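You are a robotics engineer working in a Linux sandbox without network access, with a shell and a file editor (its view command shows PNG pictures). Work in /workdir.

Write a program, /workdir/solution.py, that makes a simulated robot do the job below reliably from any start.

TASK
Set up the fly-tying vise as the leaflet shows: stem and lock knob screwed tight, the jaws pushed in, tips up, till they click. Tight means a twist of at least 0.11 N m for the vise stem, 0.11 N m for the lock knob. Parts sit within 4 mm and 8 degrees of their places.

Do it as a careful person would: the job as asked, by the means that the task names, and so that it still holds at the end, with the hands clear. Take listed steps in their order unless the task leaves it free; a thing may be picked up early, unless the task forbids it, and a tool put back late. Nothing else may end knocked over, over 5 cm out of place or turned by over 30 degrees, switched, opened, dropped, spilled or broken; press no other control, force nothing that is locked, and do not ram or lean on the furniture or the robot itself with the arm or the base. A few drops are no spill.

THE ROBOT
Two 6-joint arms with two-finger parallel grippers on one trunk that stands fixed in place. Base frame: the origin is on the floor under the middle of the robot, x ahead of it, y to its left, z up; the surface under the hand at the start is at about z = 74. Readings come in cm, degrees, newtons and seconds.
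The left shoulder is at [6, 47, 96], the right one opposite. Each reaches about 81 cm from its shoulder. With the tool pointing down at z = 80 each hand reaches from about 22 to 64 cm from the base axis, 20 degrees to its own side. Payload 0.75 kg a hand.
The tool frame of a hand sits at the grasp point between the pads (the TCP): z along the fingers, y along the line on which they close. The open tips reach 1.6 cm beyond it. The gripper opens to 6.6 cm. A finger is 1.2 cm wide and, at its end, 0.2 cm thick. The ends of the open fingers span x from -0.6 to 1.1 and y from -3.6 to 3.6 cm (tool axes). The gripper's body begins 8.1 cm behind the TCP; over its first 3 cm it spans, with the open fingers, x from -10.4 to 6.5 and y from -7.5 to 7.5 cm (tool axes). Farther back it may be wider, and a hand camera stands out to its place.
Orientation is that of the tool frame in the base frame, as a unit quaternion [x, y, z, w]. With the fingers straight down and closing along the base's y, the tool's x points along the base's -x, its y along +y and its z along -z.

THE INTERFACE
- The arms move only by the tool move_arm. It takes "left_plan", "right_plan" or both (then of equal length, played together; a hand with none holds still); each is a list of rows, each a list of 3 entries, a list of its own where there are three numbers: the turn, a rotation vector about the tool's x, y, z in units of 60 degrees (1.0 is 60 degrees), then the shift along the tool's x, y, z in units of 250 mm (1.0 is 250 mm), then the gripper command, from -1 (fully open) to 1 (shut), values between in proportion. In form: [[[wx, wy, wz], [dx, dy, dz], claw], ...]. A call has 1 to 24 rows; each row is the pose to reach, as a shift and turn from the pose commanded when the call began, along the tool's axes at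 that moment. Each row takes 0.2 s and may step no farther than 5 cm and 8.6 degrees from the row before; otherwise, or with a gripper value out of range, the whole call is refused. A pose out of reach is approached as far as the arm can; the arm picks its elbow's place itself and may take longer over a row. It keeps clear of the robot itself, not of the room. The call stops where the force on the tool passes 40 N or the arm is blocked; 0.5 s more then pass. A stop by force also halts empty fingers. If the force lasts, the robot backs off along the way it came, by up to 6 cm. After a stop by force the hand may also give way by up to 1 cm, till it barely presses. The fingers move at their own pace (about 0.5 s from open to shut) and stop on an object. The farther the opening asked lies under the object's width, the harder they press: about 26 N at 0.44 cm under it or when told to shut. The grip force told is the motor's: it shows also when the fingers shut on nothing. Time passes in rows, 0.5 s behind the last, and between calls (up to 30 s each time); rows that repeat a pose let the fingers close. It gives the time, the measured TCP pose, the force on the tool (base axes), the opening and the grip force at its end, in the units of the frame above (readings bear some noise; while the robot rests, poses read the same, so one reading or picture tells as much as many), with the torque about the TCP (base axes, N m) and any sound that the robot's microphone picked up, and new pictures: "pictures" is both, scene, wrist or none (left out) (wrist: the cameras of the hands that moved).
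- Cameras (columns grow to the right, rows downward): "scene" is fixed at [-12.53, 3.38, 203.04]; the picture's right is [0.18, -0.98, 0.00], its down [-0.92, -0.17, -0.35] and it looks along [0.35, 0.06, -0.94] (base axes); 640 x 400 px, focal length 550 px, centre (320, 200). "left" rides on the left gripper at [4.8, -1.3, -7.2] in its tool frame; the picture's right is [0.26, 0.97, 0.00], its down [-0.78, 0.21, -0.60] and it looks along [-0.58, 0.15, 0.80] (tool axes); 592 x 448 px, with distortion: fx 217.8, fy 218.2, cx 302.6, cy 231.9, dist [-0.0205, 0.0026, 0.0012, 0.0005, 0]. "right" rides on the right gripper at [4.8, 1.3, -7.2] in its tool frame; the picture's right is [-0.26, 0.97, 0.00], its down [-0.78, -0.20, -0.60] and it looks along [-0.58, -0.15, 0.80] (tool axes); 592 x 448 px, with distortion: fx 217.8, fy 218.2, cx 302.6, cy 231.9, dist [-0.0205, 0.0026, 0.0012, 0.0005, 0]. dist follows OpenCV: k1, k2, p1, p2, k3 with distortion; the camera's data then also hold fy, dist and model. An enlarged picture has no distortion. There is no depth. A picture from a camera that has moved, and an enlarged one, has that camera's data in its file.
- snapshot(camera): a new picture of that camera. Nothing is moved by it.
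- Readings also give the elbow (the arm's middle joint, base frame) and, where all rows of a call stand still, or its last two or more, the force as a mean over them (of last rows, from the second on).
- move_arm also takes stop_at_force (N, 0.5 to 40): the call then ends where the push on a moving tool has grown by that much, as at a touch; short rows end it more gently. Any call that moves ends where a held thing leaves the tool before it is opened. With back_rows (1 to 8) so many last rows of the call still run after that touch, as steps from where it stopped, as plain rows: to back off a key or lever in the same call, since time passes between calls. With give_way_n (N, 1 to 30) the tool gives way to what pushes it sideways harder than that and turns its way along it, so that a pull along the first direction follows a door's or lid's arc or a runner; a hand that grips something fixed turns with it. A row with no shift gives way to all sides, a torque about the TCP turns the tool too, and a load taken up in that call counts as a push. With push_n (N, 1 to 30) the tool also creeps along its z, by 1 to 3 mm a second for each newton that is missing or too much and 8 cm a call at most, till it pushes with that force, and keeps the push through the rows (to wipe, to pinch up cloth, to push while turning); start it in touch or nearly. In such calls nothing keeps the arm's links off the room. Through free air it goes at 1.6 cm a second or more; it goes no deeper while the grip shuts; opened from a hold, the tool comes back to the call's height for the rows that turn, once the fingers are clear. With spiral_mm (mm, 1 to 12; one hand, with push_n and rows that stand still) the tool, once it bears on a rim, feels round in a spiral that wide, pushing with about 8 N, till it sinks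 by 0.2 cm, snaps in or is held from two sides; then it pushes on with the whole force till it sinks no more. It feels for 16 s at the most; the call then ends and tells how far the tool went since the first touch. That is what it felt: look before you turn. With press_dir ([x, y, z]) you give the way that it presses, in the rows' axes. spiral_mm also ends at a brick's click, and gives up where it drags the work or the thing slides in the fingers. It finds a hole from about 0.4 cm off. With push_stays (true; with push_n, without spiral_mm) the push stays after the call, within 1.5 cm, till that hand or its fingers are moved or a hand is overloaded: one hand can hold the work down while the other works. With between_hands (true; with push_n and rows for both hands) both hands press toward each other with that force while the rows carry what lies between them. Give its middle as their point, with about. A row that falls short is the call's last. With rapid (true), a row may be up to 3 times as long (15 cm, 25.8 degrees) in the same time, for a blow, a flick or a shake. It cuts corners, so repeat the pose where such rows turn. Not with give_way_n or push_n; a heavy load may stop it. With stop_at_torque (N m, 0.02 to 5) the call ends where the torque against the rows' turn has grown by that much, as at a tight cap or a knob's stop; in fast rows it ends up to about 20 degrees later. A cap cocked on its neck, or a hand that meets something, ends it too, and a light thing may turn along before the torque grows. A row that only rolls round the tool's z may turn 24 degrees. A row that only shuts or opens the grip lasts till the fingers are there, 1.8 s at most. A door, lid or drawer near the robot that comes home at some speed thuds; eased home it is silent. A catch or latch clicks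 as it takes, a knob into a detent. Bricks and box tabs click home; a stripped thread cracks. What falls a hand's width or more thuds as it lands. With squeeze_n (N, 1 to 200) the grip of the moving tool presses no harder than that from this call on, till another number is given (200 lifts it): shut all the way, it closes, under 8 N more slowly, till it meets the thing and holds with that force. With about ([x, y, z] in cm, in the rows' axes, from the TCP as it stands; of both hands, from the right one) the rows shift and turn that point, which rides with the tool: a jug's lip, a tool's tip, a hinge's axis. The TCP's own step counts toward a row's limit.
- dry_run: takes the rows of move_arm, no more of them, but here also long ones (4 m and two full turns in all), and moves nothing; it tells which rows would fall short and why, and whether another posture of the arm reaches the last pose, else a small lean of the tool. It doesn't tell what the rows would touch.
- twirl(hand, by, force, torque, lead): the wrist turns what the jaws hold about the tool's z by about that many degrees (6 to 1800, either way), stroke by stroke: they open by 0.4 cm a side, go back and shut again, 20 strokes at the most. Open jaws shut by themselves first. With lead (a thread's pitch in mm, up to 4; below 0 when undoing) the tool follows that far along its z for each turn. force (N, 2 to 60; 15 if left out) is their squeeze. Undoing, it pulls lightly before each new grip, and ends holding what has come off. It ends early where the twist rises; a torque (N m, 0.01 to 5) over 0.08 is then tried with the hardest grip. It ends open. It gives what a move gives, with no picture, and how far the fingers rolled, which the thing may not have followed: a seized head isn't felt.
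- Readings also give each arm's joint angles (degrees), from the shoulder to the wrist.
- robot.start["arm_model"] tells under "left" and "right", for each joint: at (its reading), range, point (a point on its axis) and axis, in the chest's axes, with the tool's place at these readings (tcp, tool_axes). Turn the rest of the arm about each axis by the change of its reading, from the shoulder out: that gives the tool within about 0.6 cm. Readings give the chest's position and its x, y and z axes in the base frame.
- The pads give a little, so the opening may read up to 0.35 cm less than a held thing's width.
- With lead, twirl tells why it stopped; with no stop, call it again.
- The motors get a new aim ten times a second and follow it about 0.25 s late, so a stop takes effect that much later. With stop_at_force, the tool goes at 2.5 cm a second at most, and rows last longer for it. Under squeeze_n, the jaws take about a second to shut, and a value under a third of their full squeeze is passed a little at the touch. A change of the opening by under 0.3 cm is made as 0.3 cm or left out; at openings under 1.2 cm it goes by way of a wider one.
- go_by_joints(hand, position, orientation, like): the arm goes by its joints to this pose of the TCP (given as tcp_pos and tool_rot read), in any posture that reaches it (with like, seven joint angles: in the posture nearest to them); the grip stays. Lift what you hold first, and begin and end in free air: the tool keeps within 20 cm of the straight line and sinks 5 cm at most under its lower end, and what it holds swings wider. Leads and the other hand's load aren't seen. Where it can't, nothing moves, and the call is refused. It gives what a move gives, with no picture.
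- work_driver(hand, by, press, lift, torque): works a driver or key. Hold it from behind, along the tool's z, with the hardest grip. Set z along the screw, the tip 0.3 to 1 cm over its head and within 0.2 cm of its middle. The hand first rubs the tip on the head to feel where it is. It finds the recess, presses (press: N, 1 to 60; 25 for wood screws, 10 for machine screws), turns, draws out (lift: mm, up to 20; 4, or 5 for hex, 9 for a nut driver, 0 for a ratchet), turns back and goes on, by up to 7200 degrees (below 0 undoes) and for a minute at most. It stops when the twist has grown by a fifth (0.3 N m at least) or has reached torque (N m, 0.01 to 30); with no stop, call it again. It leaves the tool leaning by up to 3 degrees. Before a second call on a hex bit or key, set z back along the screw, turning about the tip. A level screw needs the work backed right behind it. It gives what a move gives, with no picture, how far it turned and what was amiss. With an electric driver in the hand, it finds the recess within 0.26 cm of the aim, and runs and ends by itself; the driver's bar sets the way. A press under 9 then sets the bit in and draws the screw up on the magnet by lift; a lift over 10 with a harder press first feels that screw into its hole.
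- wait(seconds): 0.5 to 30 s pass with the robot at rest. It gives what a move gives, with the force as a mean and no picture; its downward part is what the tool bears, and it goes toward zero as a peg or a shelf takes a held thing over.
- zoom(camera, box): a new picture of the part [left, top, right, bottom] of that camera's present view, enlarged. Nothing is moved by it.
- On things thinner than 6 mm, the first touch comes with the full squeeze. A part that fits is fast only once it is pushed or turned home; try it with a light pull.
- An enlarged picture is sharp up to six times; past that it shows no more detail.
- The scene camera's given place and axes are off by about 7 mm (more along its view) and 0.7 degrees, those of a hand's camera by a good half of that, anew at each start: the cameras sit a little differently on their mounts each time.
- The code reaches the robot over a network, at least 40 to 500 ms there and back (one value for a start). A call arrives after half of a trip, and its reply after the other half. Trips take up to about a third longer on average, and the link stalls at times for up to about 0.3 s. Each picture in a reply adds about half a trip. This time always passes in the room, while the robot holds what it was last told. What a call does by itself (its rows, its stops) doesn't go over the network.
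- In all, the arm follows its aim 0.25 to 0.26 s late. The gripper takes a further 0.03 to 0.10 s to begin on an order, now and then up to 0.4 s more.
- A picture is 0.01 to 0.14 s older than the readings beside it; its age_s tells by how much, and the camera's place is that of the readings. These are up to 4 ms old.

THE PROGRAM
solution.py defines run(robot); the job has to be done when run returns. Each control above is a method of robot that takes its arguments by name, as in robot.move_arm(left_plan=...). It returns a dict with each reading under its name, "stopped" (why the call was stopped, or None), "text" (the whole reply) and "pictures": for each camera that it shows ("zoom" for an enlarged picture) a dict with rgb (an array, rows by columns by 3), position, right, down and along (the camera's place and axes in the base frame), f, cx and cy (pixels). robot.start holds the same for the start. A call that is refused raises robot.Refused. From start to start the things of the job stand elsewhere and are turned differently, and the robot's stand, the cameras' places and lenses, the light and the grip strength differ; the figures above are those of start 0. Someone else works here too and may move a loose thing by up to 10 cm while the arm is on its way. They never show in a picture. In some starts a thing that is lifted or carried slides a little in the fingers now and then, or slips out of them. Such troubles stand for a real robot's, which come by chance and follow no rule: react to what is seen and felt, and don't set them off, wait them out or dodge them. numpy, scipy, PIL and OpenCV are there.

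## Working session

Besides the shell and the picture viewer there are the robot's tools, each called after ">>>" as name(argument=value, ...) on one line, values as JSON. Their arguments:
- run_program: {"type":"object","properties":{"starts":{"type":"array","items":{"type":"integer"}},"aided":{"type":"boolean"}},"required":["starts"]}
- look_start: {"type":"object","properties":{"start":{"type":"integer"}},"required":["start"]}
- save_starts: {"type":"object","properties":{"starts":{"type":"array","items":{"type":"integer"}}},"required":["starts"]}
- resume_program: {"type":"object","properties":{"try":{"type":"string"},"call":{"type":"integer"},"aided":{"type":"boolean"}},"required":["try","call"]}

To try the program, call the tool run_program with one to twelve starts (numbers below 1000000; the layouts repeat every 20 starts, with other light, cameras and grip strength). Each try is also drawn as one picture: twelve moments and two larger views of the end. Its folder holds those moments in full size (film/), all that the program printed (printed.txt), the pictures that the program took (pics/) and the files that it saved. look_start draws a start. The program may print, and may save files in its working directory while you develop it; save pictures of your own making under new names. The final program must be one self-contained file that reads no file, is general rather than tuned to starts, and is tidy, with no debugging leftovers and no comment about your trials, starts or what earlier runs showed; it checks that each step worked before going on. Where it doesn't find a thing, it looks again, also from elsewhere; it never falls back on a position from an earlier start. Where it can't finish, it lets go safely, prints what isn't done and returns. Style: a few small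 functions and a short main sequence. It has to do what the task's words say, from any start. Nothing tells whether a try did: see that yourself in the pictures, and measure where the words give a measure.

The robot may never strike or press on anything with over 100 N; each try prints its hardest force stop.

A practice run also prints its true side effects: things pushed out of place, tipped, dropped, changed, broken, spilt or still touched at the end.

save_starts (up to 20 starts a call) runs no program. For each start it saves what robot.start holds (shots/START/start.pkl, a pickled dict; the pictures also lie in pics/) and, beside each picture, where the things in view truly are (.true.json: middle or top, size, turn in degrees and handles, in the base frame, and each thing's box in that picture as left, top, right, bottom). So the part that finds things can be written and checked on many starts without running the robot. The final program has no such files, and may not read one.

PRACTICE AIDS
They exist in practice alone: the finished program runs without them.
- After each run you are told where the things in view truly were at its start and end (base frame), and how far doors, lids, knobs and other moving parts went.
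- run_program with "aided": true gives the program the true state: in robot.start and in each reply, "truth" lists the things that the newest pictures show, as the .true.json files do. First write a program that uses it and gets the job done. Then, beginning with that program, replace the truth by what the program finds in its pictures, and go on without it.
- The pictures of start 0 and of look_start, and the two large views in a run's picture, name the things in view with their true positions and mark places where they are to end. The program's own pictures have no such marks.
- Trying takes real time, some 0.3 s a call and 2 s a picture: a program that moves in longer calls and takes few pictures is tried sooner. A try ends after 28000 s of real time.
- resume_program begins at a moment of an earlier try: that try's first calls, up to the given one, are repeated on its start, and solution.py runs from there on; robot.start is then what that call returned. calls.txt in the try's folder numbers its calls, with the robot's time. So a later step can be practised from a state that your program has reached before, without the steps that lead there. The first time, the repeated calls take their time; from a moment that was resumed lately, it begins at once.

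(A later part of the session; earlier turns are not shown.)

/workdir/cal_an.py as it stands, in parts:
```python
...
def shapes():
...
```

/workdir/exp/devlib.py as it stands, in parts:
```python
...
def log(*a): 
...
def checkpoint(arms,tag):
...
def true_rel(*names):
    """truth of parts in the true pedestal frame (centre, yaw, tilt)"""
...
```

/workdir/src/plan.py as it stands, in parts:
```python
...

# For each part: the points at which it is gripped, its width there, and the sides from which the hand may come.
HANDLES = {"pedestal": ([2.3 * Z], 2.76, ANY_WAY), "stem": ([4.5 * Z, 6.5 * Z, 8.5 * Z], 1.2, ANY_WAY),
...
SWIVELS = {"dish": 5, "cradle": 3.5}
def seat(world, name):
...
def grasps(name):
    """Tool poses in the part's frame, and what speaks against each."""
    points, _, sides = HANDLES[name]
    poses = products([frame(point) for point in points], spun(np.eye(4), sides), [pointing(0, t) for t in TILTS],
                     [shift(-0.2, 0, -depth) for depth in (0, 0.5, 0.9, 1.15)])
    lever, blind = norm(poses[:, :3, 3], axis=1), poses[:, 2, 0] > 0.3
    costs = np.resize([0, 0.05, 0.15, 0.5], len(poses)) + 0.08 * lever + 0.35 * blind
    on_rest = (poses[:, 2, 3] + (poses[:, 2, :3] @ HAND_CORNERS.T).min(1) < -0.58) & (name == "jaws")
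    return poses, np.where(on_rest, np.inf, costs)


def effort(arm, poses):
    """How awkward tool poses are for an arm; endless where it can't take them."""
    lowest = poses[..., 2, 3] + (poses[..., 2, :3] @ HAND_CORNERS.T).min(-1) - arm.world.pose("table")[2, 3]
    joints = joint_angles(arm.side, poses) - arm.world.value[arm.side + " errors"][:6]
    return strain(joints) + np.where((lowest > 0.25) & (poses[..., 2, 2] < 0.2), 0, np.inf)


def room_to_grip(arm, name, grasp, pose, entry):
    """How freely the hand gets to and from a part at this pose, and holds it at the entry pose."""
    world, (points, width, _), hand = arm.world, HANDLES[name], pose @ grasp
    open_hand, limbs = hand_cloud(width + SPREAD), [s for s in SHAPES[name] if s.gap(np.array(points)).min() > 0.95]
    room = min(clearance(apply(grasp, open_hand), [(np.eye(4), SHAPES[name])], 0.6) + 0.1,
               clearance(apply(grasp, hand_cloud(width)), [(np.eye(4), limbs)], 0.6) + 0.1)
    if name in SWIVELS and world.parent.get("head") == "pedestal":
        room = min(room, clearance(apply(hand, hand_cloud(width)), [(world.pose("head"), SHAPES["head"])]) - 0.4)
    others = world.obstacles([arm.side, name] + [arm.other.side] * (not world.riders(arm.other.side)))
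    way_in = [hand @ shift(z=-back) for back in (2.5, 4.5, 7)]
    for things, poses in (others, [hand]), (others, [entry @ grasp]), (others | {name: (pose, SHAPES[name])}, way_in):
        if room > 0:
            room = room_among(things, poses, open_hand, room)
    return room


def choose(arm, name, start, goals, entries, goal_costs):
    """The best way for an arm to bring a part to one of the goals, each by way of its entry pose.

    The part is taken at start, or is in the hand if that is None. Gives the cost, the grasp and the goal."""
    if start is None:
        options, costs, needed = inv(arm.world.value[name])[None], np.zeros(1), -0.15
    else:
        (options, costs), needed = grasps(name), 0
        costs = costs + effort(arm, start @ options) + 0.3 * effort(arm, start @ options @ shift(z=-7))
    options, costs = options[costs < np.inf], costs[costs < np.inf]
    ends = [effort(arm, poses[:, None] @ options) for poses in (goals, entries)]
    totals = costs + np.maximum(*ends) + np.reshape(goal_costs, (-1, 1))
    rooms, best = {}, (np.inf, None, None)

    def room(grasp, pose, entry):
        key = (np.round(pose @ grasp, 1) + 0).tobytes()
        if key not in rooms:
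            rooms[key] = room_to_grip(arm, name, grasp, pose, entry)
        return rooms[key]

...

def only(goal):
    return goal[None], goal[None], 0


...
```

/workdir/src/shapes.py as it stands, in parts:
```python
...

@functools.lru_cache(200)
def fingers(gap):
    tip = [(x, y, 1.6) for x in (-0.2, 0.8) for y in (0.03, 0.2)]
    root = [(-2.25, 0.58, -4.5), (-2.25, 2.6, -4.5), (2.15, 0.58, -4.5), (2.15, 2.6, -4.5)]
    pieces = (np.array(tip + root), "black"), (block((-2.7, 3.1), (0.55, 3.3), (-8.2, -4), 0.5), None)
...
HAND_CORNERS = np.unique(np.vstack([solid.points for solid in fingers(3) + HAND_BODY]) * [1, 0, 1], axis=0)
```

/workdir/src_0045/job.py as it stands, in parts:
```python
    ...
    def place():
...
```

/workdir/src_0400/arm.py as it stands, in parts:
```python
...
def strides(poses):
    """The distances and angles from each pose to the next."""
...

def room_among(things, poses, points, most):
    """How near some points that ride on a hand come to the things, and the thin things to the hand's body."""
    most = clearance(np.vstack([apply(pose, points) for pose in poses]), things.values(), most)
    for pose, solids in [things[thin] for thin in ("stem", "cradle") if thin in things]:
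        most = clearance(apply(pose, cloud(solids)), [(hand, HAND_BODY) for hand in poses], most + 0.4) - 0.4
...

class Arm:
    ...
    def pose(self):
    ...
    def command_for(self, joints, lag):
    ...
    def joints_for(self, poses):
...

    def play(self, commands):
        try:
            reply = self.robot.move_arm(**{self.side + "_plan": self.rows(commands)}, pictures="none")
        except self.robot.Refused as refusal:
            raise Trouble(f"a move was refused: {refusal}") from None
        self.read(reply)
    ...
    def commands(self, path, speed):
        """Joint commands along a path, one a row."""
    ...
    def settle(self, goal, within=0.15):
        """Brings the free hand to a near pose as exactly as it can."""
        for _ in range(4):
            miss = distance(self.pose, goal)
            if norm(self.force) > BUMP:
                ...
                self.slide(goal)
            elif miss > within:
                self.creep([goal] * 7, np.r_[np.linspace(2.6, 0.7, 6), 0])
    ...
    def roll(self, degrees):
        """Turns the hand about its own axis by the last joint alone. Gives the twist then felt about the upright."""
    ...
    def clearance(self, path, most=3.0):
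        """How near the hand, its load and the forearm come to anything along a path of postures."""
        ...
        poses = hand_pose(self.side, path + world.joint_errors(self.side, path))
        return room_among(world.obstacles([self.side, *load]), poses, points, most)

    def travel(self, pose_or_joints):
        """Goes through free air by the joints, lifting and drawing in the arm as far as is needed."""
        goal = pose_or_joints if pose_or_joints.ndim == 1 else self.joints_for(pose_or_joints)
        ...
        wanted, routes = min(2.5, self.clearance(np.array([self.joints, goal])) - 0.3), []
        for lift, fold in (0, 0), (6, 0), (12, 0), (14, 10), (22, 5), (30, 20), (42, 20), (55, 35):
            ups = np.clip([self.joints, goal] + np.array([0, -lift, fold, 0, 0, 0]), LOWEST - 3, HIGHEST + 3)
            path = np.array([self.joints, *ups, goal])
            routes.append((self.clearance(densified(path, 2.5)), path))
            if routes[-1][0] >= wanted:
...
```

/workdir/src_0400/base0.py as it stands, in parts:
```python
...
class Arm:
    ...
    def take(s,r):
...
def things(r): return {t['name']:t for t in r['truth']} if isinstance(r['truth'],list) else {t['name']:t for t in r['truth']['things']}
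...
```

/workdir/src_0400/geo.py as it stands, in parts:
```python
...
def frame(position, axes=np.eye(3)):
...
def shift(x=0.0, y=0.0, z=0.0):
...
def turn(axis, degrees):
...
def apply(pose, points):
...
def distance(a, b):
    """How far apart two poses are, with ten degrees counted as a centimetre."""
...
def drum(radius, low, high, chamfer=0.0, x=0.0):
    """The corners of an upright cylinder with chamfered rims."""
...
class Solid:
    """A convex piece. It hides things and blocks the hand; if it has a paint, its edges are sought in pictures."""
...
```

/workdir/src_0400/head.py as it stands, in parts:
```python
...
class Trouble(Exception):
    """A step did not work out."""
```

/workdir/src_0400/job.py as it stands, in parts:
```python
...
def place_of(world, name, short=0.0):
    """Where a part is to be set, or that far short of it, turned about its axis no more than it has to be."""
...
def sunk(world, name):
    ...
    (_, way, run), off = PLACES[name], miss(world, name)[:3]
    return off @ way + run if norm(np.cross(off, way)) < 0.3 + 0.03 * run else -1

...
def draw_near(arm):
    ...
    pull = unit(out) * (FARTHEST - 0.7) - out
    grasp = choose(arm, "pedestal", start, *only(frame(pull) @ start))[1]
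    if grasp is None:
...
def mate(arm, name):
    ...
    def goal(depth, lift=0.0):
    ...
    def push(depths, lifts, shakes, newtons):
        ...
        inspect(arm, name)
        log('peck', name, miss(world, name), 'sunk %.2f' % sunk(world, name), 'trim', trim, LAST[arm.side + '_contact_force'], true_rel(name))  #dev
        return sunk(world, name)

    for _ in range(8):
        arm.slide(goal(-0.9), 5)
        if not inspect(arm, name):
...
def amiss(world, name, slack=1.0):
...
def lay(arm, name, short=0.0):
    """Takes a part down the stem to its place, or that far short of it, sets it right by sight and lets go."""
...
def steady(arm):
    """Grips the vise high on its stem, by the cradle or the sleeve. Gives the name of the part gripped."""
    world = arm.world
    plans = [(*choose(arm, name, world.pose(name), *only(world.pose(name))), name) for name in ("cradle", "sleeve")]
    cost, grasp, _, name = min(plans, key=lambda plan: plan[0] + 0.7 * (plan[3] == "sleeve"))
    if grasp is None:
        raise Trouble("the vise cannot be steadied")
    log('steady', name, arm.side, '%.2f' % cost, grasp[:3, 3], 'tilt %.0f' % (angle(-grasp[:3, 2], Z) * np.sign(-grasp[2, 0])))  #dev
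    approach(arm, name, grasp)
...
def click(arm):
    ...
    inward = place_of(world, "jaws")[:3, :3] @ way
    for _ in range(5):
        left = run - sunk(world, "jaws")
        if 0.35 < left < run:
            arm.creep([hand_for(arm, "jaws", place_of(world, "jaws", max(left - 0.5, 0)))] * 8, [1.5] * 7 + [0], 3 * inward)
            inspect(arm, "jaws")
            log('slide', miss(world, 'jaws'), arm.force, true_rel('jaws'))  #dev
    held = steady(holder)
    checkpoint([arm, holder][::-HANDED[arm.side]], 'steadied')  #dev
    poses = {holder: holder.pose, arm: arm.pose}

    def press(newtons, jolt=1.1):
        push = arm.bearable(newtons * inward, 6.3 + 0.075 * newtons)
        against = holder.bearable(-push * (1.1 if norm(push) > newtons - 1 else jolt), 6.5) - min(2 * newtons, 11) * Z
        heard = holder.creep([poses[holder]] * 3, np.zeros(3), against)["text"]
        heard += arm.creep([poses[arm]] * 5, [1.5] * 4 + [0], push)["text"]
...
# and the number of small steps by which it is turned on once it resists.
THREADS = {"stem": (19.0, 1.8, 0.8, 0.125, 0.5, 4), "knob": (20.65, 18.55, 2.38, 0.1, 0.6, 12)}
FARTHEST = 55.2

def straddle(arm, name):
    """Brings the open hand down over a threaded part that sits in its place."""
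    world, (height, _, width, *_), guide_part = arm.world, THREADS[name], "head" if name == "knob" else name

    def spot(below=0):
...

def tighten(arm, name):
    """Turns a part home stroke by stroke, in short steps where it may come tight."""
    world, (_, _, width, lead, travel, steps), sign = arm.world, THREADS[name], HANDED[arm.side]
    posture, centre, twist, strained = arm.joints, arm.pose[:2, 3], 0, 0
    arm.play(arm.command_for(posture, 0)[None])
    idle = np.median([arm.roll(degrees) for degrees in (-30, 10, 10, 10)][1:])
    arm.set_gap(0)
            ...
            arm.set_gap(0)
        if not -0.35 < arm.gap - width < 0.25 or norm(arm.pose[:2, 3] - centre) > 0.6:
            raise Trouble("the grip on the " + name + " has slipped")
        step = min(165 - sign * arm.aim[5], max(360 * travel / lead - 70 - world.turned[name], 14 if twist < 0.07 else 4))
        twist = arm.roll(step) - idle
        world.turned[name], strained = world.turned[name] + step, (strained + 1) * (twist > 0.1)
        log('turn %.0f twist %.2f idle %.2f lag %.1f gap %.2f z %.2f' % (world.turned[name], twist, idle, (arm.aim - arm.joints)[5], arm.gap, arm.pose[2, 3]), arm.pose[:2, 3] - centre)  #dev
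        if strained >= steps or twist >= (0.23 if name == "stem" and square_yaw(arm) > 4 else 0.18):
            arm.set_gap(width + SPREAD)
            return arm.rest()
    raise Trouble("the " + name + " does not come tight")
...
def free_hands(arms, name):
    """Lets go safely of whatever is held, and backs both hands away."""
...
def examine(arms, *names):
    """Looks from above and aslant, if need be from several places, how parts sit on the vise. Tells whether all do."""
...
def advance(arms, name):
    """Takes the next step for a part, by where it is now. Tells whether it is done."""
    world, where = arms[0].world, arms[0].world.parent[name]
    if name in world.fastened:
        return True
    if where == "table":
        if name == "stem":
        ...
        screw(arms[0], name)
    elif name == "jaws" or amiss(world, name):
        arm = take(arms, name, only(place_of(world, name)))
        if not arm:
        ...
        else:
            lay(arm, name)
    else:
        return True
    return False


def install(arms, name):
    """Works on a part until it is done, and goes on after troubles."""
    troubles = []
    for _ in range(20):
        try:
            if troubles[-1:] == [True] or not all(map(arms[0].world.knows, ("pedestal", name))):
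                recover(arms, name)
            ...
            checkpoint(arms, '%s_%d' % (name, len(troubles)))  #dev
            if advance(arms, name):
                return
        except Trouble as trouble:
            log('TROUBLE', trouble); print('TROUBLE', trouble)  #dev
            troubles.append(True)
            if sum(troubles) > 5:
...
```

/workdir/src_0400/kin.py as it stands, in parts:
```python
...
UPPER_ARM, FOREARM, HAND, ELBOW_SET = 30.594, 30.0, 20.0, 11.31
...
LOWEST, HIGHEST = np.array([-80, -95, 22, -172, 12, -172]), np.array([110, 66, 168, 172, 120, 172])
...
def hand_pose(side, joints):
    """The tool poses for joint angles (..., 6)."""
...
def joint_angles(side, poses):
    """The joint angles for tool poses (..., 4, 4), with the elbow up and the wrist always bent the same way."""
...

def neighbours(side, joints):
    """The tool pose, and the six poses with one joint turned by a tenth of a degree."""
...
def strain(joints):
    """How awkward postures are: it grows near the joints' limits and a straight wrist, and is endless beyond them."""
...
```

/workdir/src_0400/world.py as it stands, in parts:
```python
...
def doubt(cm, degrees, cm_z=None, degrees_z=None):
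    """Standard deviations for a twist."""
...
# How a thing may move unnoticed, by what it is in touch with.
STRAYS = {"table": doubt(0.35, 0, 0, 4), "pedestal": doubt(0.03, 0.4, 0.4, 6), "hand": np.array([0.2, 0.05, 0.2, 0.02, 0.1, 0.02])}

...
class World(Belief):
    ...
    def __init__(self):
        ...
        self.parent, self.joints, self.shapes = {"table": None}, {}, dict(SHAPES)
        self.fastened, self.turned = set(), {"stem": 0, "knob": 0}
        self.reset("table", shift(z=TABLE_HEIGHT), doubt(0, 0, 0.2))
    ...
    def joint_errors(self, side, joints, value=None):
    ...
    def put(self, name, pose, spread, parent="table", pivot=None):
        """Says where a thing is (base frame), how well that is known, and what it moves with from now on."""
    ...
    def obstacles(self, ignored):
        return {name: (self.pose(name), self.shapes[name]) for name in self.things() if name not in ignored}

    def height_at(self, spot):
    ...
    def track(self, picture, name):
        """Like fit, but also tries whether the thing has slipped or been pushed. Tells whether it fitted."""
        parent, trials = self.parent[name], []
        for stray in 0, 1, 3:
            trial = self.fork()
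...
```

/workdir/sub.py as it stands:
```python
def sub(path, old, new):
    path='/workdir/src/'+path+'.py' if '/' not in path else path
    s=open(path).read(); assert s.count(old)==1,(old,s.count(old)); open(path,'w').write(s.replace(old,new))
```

```bash
cd /workdir && for r in runs/02[5-9]* runs/03[0-7]*; do if grep -q 'steady' $r/log.txt; then echo $r; grep 'steady\|snap' $r/log.txt | cut -c1-100;  grep -B0 -A1 'snap' $r/log.txt | grep press | cut -c1-120; grep 'review\|END' $r/log.txt | sed 's/.*dish \[/dish [/; s/sleeve.*cradle/cradle/; s/head.*//' | cut -c1-200; fi; done
```

```text
runs/033_start11
[418 661s] steady cradle right 2.23 [-0.13  0.48  1.2 ] tilt 90
[449 705s]    ! move_arm None ['heard: snap']
[450 706s] press 28 [11.57  9.07  0.02] [-14.4  -6.1  -4.7] | [-12.73  -9.97 -22.03] [14.4 11.1 15.2] | [ 0.17  0.12 -0.
dish [3.77 0.19 5.6 ] yaw -177 tilt 0
dish [ 3.72 -0.01  5.6 ] yaw -179 tilt 0 cradle [ 0.89 -6.12 15.3 ] yaw 98 tilt 2 
runs/033_start15
[482 700s] steady cradle right 1.12 [-0.79  0.21  1.43] tilt 75
[501 725s]    ! move_arm None ['heard: snap']
[501 725s] press 16 [12.91 -9.44 -0.18] [-12.6  10.1  -1.5] | [ -6.75   4.93 -15.81] [ 7.5 -5.  14.1] | [ 0.16 -0.09  0.
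dish [ 3.75 -0.16  5.6 ] yaw 177 tilt 0
dish [ 3.6 -1.1  5.6] yaw 163 tilt 0 cradle [ 4.09 -4.56 15.6 ] yaw 132 tilt 2 
runs/034_start0
[387 666s] steady cradle right 3.29 [-0.45  0.78  0.8 ] tilt -90
[403 694s]    ! move_arm None ['heard: snap']
[403 694s] press 13 [13.    0.13 -0.05] [-12.5  -1.3   4.7] | [ -9.99  -0.1  -10.96] [10.6 -0.5 11.5] | [ 0.16 -0.02 -0.
dish [ 3.67 -0.26  5.6 ] yaw 177 tilt 0
[426 735s] review cradle [-0.03 -0.03  0.06 -1.02  1.96 -0.26]  TRUE ped (41.9 15.8 75.4; 7.0) cradle [ 2.08 -5.81 15.3 ] yaw 110 tilt 2
dish [ 3.67 -0.26  5.6 ] yaw 177 tilt 0 cradle [ 2.08 -5.81 15.3 ] yaw 110 tilt 2 
runs/034_start4
[415 666s] steady cradle right 1.63 [ 0.48 -0.13  1.2 ] tilt 90
[441 712s] steady cradle right 1.66 [ 0.48 -0.13  1.2 ] tilt 90
[466 753s] steady sleeve right 1.05 [ 0.02 -0.08  4.18] tilt 66
[485 783s]    ! move_arm None ['heard: snap']
[485 783s] press 15 [-14.66   3.18   0.1 ] [12.3  0.7  2.3] | [ 12.66  -2.75 -11.09] [-9.6 11.1  8.2] | [-0.23  0.02  0.
dish [3.78 0.06 5.6 ] yaw -180 tilt 1
[506 823s] review cradle [-0.01 -0.05 -0.01 -0.63  2.15 17.14]  TRUE ped (40.4 4.5 75.4; 168.0) cradle [ 5.8   2.12 15.4 ] yaw -160 tilt 2
dish [ 3.8  -0.04  5.6 ] yaw 179 tilt 0 cradle [ 3.88 -4.73 15.3 ] yaw 129 tilt 2 
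runs/037_start18
[431 720s] steady sleeve right 1.11 [0.04 0.03 4.19] tilt 75
[447 752s]    ! move_arm None ['heard: snap']
[447 752s] press 13 [-11.09   6.78  -0.13] [11.1 -7.2 -6.4] | [ 11.24  -6.87 -10.87] [-7.  14.8  6.1] | [-0.25 -0.02 -0.
dish [ 3.75 -0.37  5.6 ] yaw 176 tilt 0 cradle [ 4.27 -4.46 15.3 ] yaw 135 tilt 2 
runs/037_start7
[376 710s] steady cradle right 3.24 [-0.64  0.64  0.8 ] tilt -90
[407 766s]    ! move_arm None ['heard: snap']
[408 768s] press 21 [20.71 -3.5   0.05] [-14.9  -0.8 -11. ] | [ -8.82   1.49 -11.02] [ 9.9  0.3 13.1] | [ 0.27 -0.03  0.
dish [3.79 0.06 5.6 ] yaw -179 tilt 0 cradle [ 0.6  -6.08 15.3 ] yaw 95 tilt 2
dish [3.79 0.06 5.6 ] yaw -179 tilt 0 cradle [ 2.92 -5.37 15.3 ] yaw 118 tilt 2 
```

```bash
cd /workdir && python3 - <<'E'
from sub import sub
# --- forearms
sub('kin','''def neighbours(side, joints):''','''def forearm(side, joints):
    """Frames whose z runs along the forearm."""
    return hand_pose(side, joints * (np.arange(6) < 3)) @ shift(z=-HAND - FOREARM)


def neighbours(side, joints):''')
sub('shapes','''

@functools.lru_cache(200)
def fingers(gap):''','''FOREARM_BODY = [Solid(drum(3.5, -2, 32))]


@functools.lru_cache(200)
def fingers(gap):''')
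sub('world','''        return {name: (self.pose(name), self.shapes[name]) for name in self.things() if name not in ignored}
''','''        forearms = {side + " forearm": (forearm(side, joints + self.joint_errors(side, joints)), FOREARM_BODY)
                    for side, joints in self.joints.items() if side not in ignored}
        return {name: (self.pose(name), self.shapes[name]) for name in self.things() if name not in ignored} | forearms
''')
sub('arm','''def room_among(things, poses, points, most):
    """How near some points that ride on a hand come to the things, and the thin things to the hand's body."""
    most = clearance(np.vstack([apply(pose, points) for pose in poses]), things.values(), most)
''','''def room_among(things, side, poses, points, most):
    """How near a hand's forearm and some points that ride on it come to the things, and the thin things to its body."""
    axes = [apply(pose, np.linspace(0 * Z, FOREARM * Z, 11)) for pose in forearm(side, joint_angles(side, np.array(poses)))]
    most = clearance(np.vstack(axes), things.values(), most + 4) - 4
    most = clearance(np.vstack([apply(pose, points) for pose in poses]), things.values(), most)
''')
sub('arm','room_among(world.obstacles([self.side, *load]), poses, points, most)','room_among(world.obstacles([self.side, *load]), self.side, poses, points, most)')
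sub('plan','room_among(things, poses, open_hand, room)','room_among(things, arm.side, poses, open_hand, room)')
# --- long first step
sub('arm','''    def play(self, commands):
        try:''','''    def play(self, commands):
        """Sends joint commands, one a row. A first step that is too long for a row is halved."""
        if strides(hand_pose(self.side, np.array([self.aim, commands[0]])))[0][0] > 4.7:
            self.play((self.aim + commands[:1]) / 2)
        try:''')
# --- settle
sub('arm','''        for _ in range(4):
            miss = distance(self.pose, goal)''','''        for tries in range(7):
            miss = distance(self.pose, goal)''')
sub('arm','elif miss > within:','elif miss > within + 0.04 * tries:')
# --- travel
sub('arm','''        """Goes through free air by the joints, lifting and drawing in the arm as far as is needed."""''',
'''        """Goes through free air by the joints, backing off, lifting and drawing in the arm as far as is needed."""''')
sub('arm','''        for lift, fold in (0, 0), (6, 0), (12, 0), (14, 10), (22, 5), (30, 20), (42, 20), (55, 35):
            ups = np.clip([self.joints, goal] + np.array([0, -lift, fold, 0, 0, 0]), LOWEST - 3, HIGHEST + 3)
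            path = np.array([self.joints, *ups, goal])
''','''        retreats = self.joints_for(self.pose @ np.array([shift(z=-back) for back in (4, 8, 13)]))
        starts = [self.joints] + [j for j in retreats if strain(j) < np.inf and np.abs(j - self.joints).max() < 60]
        lifts = (0, 0), (6, 0), (12, 0), (14, 10), (22, 5), (30, 20), (42, 20), (55, 35)
        for start, (lift, fold) in itertools.product(starts, lifts):
            ups = np.clip([start, goal] + np.array([0, -lift, fold, 0, 0, 0]), LOWEST - 3, HIGHEST + 3)
            path = np.array([self.joints, start, *ups, goal])
''')
# --- effort
sub('plan','''def effort(arm, poses):
    """How awkward tool poses are for an arm; endless where it can't take them."""
    lowest = poses[..., 2, 3] + (poses[..., 2, :3] @ HAND_CORNERS.T).min(-1) - arm.world.pose("table")[2, 3]
    joints = joint_angles(arm.side, poses) - arm.world.value[arm.side + " errors"][:6]
    return strain(joints) + np.where((lowest > 0.25) & (poses[..., 2, 2] < 0.2), 0, np.inf)
''','''def effort(arm, starts, ends):
    """How awkward it is for an arm to slide from some tool poses to others; endless where it can't."""
    poses = np.array([starts, ends])
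    lowest = poses[..., 2, 3] + (poses[..., 2, :3] @ HAND_CORNERS.T).min(-1) - arm.world.pose("table")[2, 3]
    joints = joint_angles(arm.side, poses) - arm.world.value[arm.side + " errors"][:6]
    able = ((lowest > 0.25) & (poses[..., 2, 2] < 0.2)).all(0) & (np.abs(joints[0] - joints[1]).max(-1) < 130)
    return np.where(able, strain(joints).max(0), np.inf)
''')
sub('plan','costs = costs + effort(arm, start @ options) + 0.3 * effort(arm, start @ options @ shift(z=-7))','costs = costs + 1.2 * effort(arm, start @ options @ shift(z=-7), start @ options)')
sub('plan','''    ends = [effort(arm, poses[:, None] @ options) for poses in (goals, entries)]
    totals = costs + np.maximum(*ends) + np.reshape(goal_costs, (-1, 1))
''','''    totals = costs + effort(arm, entries[:, None] @ options, goals[:, None] @ options) + np.reshape(goal_costs, (-1, 1))
''')
sub('plan','''    lever, blind = norm(poses[:, :3, 3], axis=1), poses[:, 2, 0] > 0.3
    costs = np.resize([0, 0.05, 0.15, 0.5], len(poses)) + 0.08 * lever + 0.35 * blind
''','''    rank, blind = np.arange(len(poses)) * len(points) // len(poses), poses[:, 2, 0] > 0.3
    costs = np.resize([0, 0.08, 0.2, 0.56], len(poses)) + 0.16 * rank + 0.35 * blind
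''')
sub('plan','# For each part: the points at which it is gripped,','# For each part: the points at which it is gripped, the best first,')
sub('plan','''def only(goal):
    return goal[None], goal[None], 0
''','''def between(start, goal):
    """Like goals_for, for a thing that is slid from one pose to another."""
    return goal[None], start[None], 0
''')
sub('job','*only(frame(pull) @ start))[1]','*between(start, frame(pull) @ start))[1]')
sub('job','take(arms, name, only(place_of(world, name)))','take(arms, name, between(world.pose(name), place_of(world, name)))')
sub('job','''    """Grips the vise high on its stem, by the cradle or the sleeve. Gives the name of the part gripped."""
    world = arm.world
    plans = [(*choose(arm, name, world.pose(name), *only(world.pose(name))), name) for name in ("cradle", "sleeve")]
    cost, grasp, _, name = min(plans, key=lambda plan: plan[0] + 0.7 * (plan[3] == "sleeve"))
    if grasp is None:
        raise Trouble("the vise cannot be steadied")
''','''    """Grips the vise high on its stem, by the sleeve or else by the cradle. Gives the name of the part gripped."""
    poses = {name: arm.world.pose(name) for name in ("sleeve", "cradle")}
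    plans = [(*choose(arm, name, pose, *between(pose, pose)), name) for name, pose in poses.items()]
    cost, grasp, _, name = min(plans, key=lambda plan: plan[0] + 3 * (plan[3] == "cradle"))
    if grasp is None:
        raise Trouble("the vise cannot be steadied")
''')
# --- settled parts
sub('world','''STRAYS = {"table": doubt(0.35, 0, 0, 4), "pedestal": doubt(0.03, 0.4, 0.4, 6), "hand": np.array([0.2, 0.05, 0.2, 0.02, 0.1, 0.02])}''',
'''STRAYS = {"table": doubt(0.35, 0, 0, 4), "pedestal": doubt(0.03, 0.4, 0.4, 6), "place": doubt(0.02, 0.3, 0.02, 4),
          "hand": np.array([0.2, 0.05, 0.2, 0.02, 0.1, 0.02])}''')
sub('world','self.fastened, self.turned = set(), {"stem": 0, "knob": 0}','self.placed, self.fastened, self.turned = set(), set(), {"stem": 0, "knob": 0}')
sub('world','''        parent, trials = self.parent[name], []
''','''        parent, trials = "place" if name in self.placed else self.parent[name], []
''')
sub('job','''    if name in world.fastened:
        return True
    if where == "table":''','''    if where == "pedestal" and (name in world.fastened or name not in (*THREADS, "jaws") and not amiss(world, name)):
        return True
    if where == "table":''')
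sub('job','''    elif name == "jaws" or amiss(world, name):
''','''    else:
''')
sub('job','''            lay(arm, name)
    else:
        return True
    return False
''','''            lay(arm, name)
    return False
''')
sub('job','''    troubles = []
    for _ in range(20):
        try:
            if troubles[-1:] == [True] or not all(map(arms[0].world.knows, ("pedestal", name))):''','''    world, troubles = arms[0].world, []
    world.placed.discard(name)
    for _ in range(20):
        try:
            if troubles[-1:] == [True] or not all(map(world.knows, ("pedestal", name))):''')
sub('job','''            if advance(arms, name):
                return
''','''            if advance(arms, name):
                if name == "head":
                    world.put(name, seat(world, name) @ turn(Z, miss(world, name)[5]), doubt(0.03, 0.3, 0.05, 2), "pedestal")
                return world.placed.add(name)
''')
sub('job','norm(np.cross(off, way)) < 0.3 + 0.03 * run','norm(np.cross(off, way)) < min(0.55 * run, 0.3) + 0.03 * run')
# --- screwing
sub('job','"knob": (20.65, 18.55','"knob": (20.95, 18.55')
sub('job','''    """Brings the open hand down over a threaded part that sits in its place."""''','''    """Brings the open hand down over a threaded part that sits in its place. Gives the posture to turn it in."""''')
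sub('job','''true_rel(name))  #dev


def square_yaw''','''true_rel(name))  #dev
    return arm.joints_for(grasp())


def square_yaw''')
sub('job','''def tighten(arm, name):''','''def tighten(arm, name, posture):''')
sub('job','''    posture, centre, twist, strained = arm.joints, arm.pose[:2, 3], 0, 0
    arm.play(arm.command_for(posture, 0)[None])
''','''    centre, twist, strained = arm.pose[:2, 3], 0, 0
    arm.play(arm.command_for(posture, 0)[None])
''')
sub('job','''        if not -0.35 < arm.gap - width < 0.25 or norm(arm.pose[:2, 3] - centre) > 0.6:
            raise Trouble("the grip on the " + name + " has slipped")
        step = min(165 - sign * arm.aim[5], max(360 * travel / lead - 70 - world.turned[name], 14 if twist < 0.07 else 4))
        twist = arm.roll(step) - idle
''','''        step = min(165 - sign * arm.aim[5], max(360 * travel / lead - 70 - world.turned[name], 14 if twist < 0.07 else 4))
        if not -0.35 < arm.gap - width < 0.25:
            raise Trouble("the grip on the " + name + " has slipped")
        twist = arm.roll(step) - idle
        if norm(arm.pose[:2, 3] - centre) > 0.8:
            raise Trouble("the hand has been forced off the " + name)
''')
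sub('job','''    straddle(arm, name)
    checkpoint([arm, arm.other], name + '_straddled')  #dev
    tighten(arm, name)
''','''    tighten(arm, name, straddle(arm, name))
''')
sub('job','''    for _ in range(5):
        seen = examine(arms, *SWIVELS)
        log('review', seen, [miss(arms[0].world, name) for name in SWIVELS], true_rel(*SWIVELS))  #dev
        wrong = [name for name in SWIVELS if amiss(arms[0].world, name)]
        if seen and not wrong:
            return
        for name in wrong:
            install(arms, name)
''','''    for _ in range(5):
        try:
            seen = examine(arms, *SWIVELS)
        except Trouble as trouble:
            log('TROUBLE', trouble); print('TROUBLE', trouble)  #dev
            free_hands(arms, "cradle")
            continue
        log('review', seen, [miss(arms[0].world, name) for name in SWIVELS], true_rel(*SWIVELS))  #dev
        wrong = [name for name in SWIVELS if amiss(arms[0].world, name)]
        if seen and not wrong:
            return
        for name in wrong:
            install(arms, name)
''')
E
cat t_plan.py t_jaws.py; cat /tmp/jaws_new.txt | head -50; grep -h 'turn .*twist' runs/037_start{7,9,13}/log.txt runs/036*/log.txt | sed 's/.*\[\(.*\)\]$/\1/' | awk '{d=sqrt($1*$1+$2*$2); if(d>0.4) print d}' | sort -n | tail -8
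```

```text
exec(open('/workdir/dev1.py').read())
class R: pass
def setup(s):
    r=R(); r.start=pickle.load(open(f'/workdir/shots/{s}/start.pkl','rb')); W=World(); A={h:Arm(r,W,h) for h in HANDED}; A['left'].other,A['right'].other=A['right'],A['left']
    for n,t in truth0(s).items():
        if n: W.put(n,init_pose(n,t),doubt(.1,1))
    return W,A
def fmt(h,c,g): return '-' if g is None else '%s%.1f t%.0f'%(h[0],c,angle(-g[:3,2],Z)*np.sign(-g[2,0]+1e-9))
if __name__=='__main__':
  for s in map(int,sys.argv[1:]):
    W,A=setup(s); P=W.pose('pedestal'); out=[]; t0=time.time()
    for n,(pl,way,run) in PLACES.items():
        G=goals_for(W,n); res=[]
        for h in HANDED:
            c,g,goal=choose(A[h],n,W.pose(n),*G)
            res.append(fmt(h,c,g)+(' +%.0f'%(goal[2,3]-(P@pl)[2,3]) if n=='dish' and g is not None else ''))
        if n=='dish': res+=['again '+fmt(h,*choose(A[h],n,P@pl@shift(z=6),*only(P@pl))[:2]) for h in HANDED]
        out.append(n+' '+'/'.join(res)); W.put(n,P@(pl if n!='stem' else shift(z=1.8)),doubt(.1,1))
    print(s,'rL %.0f rR %.0f'%tuple(norm((P[:3,3]-shoulder(h))[:2]) for h in HANDED),'aL %.0f aR %.0f'%tuple(wrap(heading(P[:3,0])-heading(P[:3,3]-shoulder(h))) for h in HANDED),' | '.join(out),'%.0fs'%(time.time()-t0),flush=True)
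exec(open('/workdir/t_plan.py').read().split("if __name__")[0])
def at(arm,pose,gap):
    arm.joints=joint_angles(arm.side,pose); arm.gap=gap; arm.world.hand_read(arm.side,arm.joints,gap)
def soft(arm,ax):
    l=arm.lean(ax); return offset(hand_pose(arm.side,arm.joints),hand_pose(arm.side,arm.joints+l))[:3]
for s in map(int,sys.argv[1:]):
    W,A=setup(s); P=W.pose('pedestal'); out=[]
    j0=W.pose('jaws')
    for n,(pl,way,run) in PLACES.items():
        if n=='stem': W.put(n,P@shift(z=1.8),doubt(.1,1),'pedestal')
        elif n=='knob': W.put(n,P@shift(z=18.55),doubt(.1,1),'pedestal')
        elif n!='jaws': W.put(n,seat(W,n),doubt(.1,1),'pedestal')
    ax=-P[:3,0]
    for pusher,holder,start in (('left','right',j0),('right','left',None)):
        for a in A.values(): at(a,hand_pose(a.side,PARKED),6.6)
        p,h=A[pusher],A[holder]; goal=seat(W,'jaws')
        W.put('jaws',j0 if start is not None else goal,doubt(.1,1))
        c,g,_=choose(p,'jaws',W.pose('jaws'),*(goals_for(W,'jaws') if start is not None else only(goal)))
        if g is None: out.append(pusher[0]+' -'); continue
        at(p,goal@g,1.52); W.put('jaws',goal,doubt(.1,1),pusher); k=soft(p,ax)
        res=fmt(pusher,c,g)+' max %.0f N;'%(7.5/norm(k))
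        for n in 'sleeve','cradle','head','pedestal':
            c2,g2,_=choose(h,n,W.pose(n),*only(W.pose(n)))
            if g2 is not None:
                at(h,W.pose(n)@g2,2); res+=' %s %s %.0fN'%(n[:2],fmt(holder,c2,g2),7.5/norm(soft(h,-ax))); at(h,hand_pose(h.side,PARKED),6.6)
            else: res+=' %s -'%n[:2]
        out.append(res)
    print(s,'rL %.0f rR %.0f'%tuple(norm((P[:3,3]-shoulder(h))[:2]) for h in HANDED),'aL %.0f aR %.0f'%tuple(wrap(heading(P[:3,0])-heading(P[:3,3]-shoulder(h))) for h in HANDED),' || '.join(out),flush=True)
0 rL 50 rR 74 aL -136 aR 128 l1.1 t-12 max 26 N; sl r3.0 t75 12N cr r3.2 t-90 12N he - pe - || r -
1 rL 50 rR 66 aL 129 aR 23 l1.0 t12 max 24 N; sl r1.3 t66 32N cr r1.5 t90 27N he r1.5 t-42 30N pe r4.4 t-50 30N || r -
2 rL 54 rR 62 aL 41 aR -67 l1.6 t-12 max 23 N; sl r1.2 t75 15N cr r2.0 t-90 15N he - pe r5.6 t58 15N || r -
3 rL 50 rR 74 aL -72 aR -169 l1.1 t-12 max 19 N; sl r4.7 t75 46N cr r4.7 t-90 55N he r2.6 t-90 54N pe - || r -
4 rL 52 rR 61 aL 40 aR -73 l1.4 t-12 max 25 N; sl r1.1 t66 15N cr r1.9 t90 15N he - pe r6.4 t58 15N || r -
5 rL 56 rR 73 aL -142 aR 125 l1.1 t12 max 26 N; sl r2.4 t75 12N cr r2.7 t75 12N he - pe - || r -
6 rL 52 rR 67 aL -148 aR 108 l1.0 t12 max 33 N; sl r1.3 t58 12N cr r1.5 t75 13N he - pe r6.1 t58 12N || r -
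7 rL 48 rR 75 aL -153 aR 110 l1.0 t12 max 41 N; sl r3.0 t75 10N cr r3.2 t75 10N he - pe - || r -
8 rL 52 rR 59 aL 88 aR -28 l1.1 t-12 max 17 N; sl r0.9 t66 27N cr r1.8 t75 35N he - pe r3.7 t-50 27N || r2.3 t-24 max 27 N; sl l1.0 t-75 18N cr l1.5 t75 19N he - pe -
9 rL 59 rR 76 aL 142 aR 54 l1.1 t12 max 23 N; sl r4.1 t58 12N cr r3.8 t-75 11N he - pe - || r -
10 rL 59 rR 76 aL -157 aR 115 l1.1 t12 max 35 N; sl r3.7 t75 11N cr r3.2 t75 10N he - pe - || r -
11 rL 55 rR 68 aL -100 aR 161 l1.3 t0 max 15 N; sl r1.8 t-75 31N cr r2.7 t-90 31N he r2.8 t90 38N pe - || r2.5 t-24 max 34 N; sl l0.8 t58 17N cr l1.7 t90 18N he - pe l3.4 t-50 17N
12 rL 47 rR 69 aL 38 aR -69 l1.1 t12 max 29 N; sl r1.7 t66 12N cr r2.2 t90 12N he - pe r6.5 t58 12N || r -
13 rL 40 rR 72 aL -35 aR -146 l1.0 t12 max 38 N; sl r4.0 t75 20N cr r4.8 t90 20N he r2.4 t-90 20N pe - || r -
14 rL 53 rR 69 aL 70 aR -29 l1.2 t-12 max 17 N; sl r1.7 t66 21N cr r2.3 t-90 23N he - pe r5.0 t-50 20N || r -
15 rL 55 rR 67 aL -165 aR 94 l1.0 t12 max 50 N; sl r1.3 t58 12N cr r1.3 t75 12N he - pe r4.4 t-50 12N || r -
16 rL 55 rR 74 aL -122 aR 145 l1.1 t12 max 19 N; sl r2.6 t75 16N cr r3.3 t-90 17N he r3.8 t90 18N pe - || r -
17 rL 41 rR 68 aL 52 aR -65 l1.0 t-12 max 30 N; sl r1.8 t66 12N cr r2.9 t75 13N he - pe r7.5 t58 13N || r -
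18 rL 56 rR 58 aL 57 aR -54 l1.9 t-24 max 17 N; sl r1.4 t-75 18N cr r1.9 t90 21N he - pe r4.9 t-50 19N || r2.1 t-24 max 17 N; sl l0.9 t75 18N cr l1.2 t-90 18N he - pe l4.4 t-50 20N
19 rL 49 rR 69 aL 135 aR 31 l1.0 t12 max 28 N; sl r1.7 t66 22N cr r1.7 t75 20N he r1.9 t-50 22N pe r5.0 t-50 19N || r -
426
427
428
429
430
431
432
433
```

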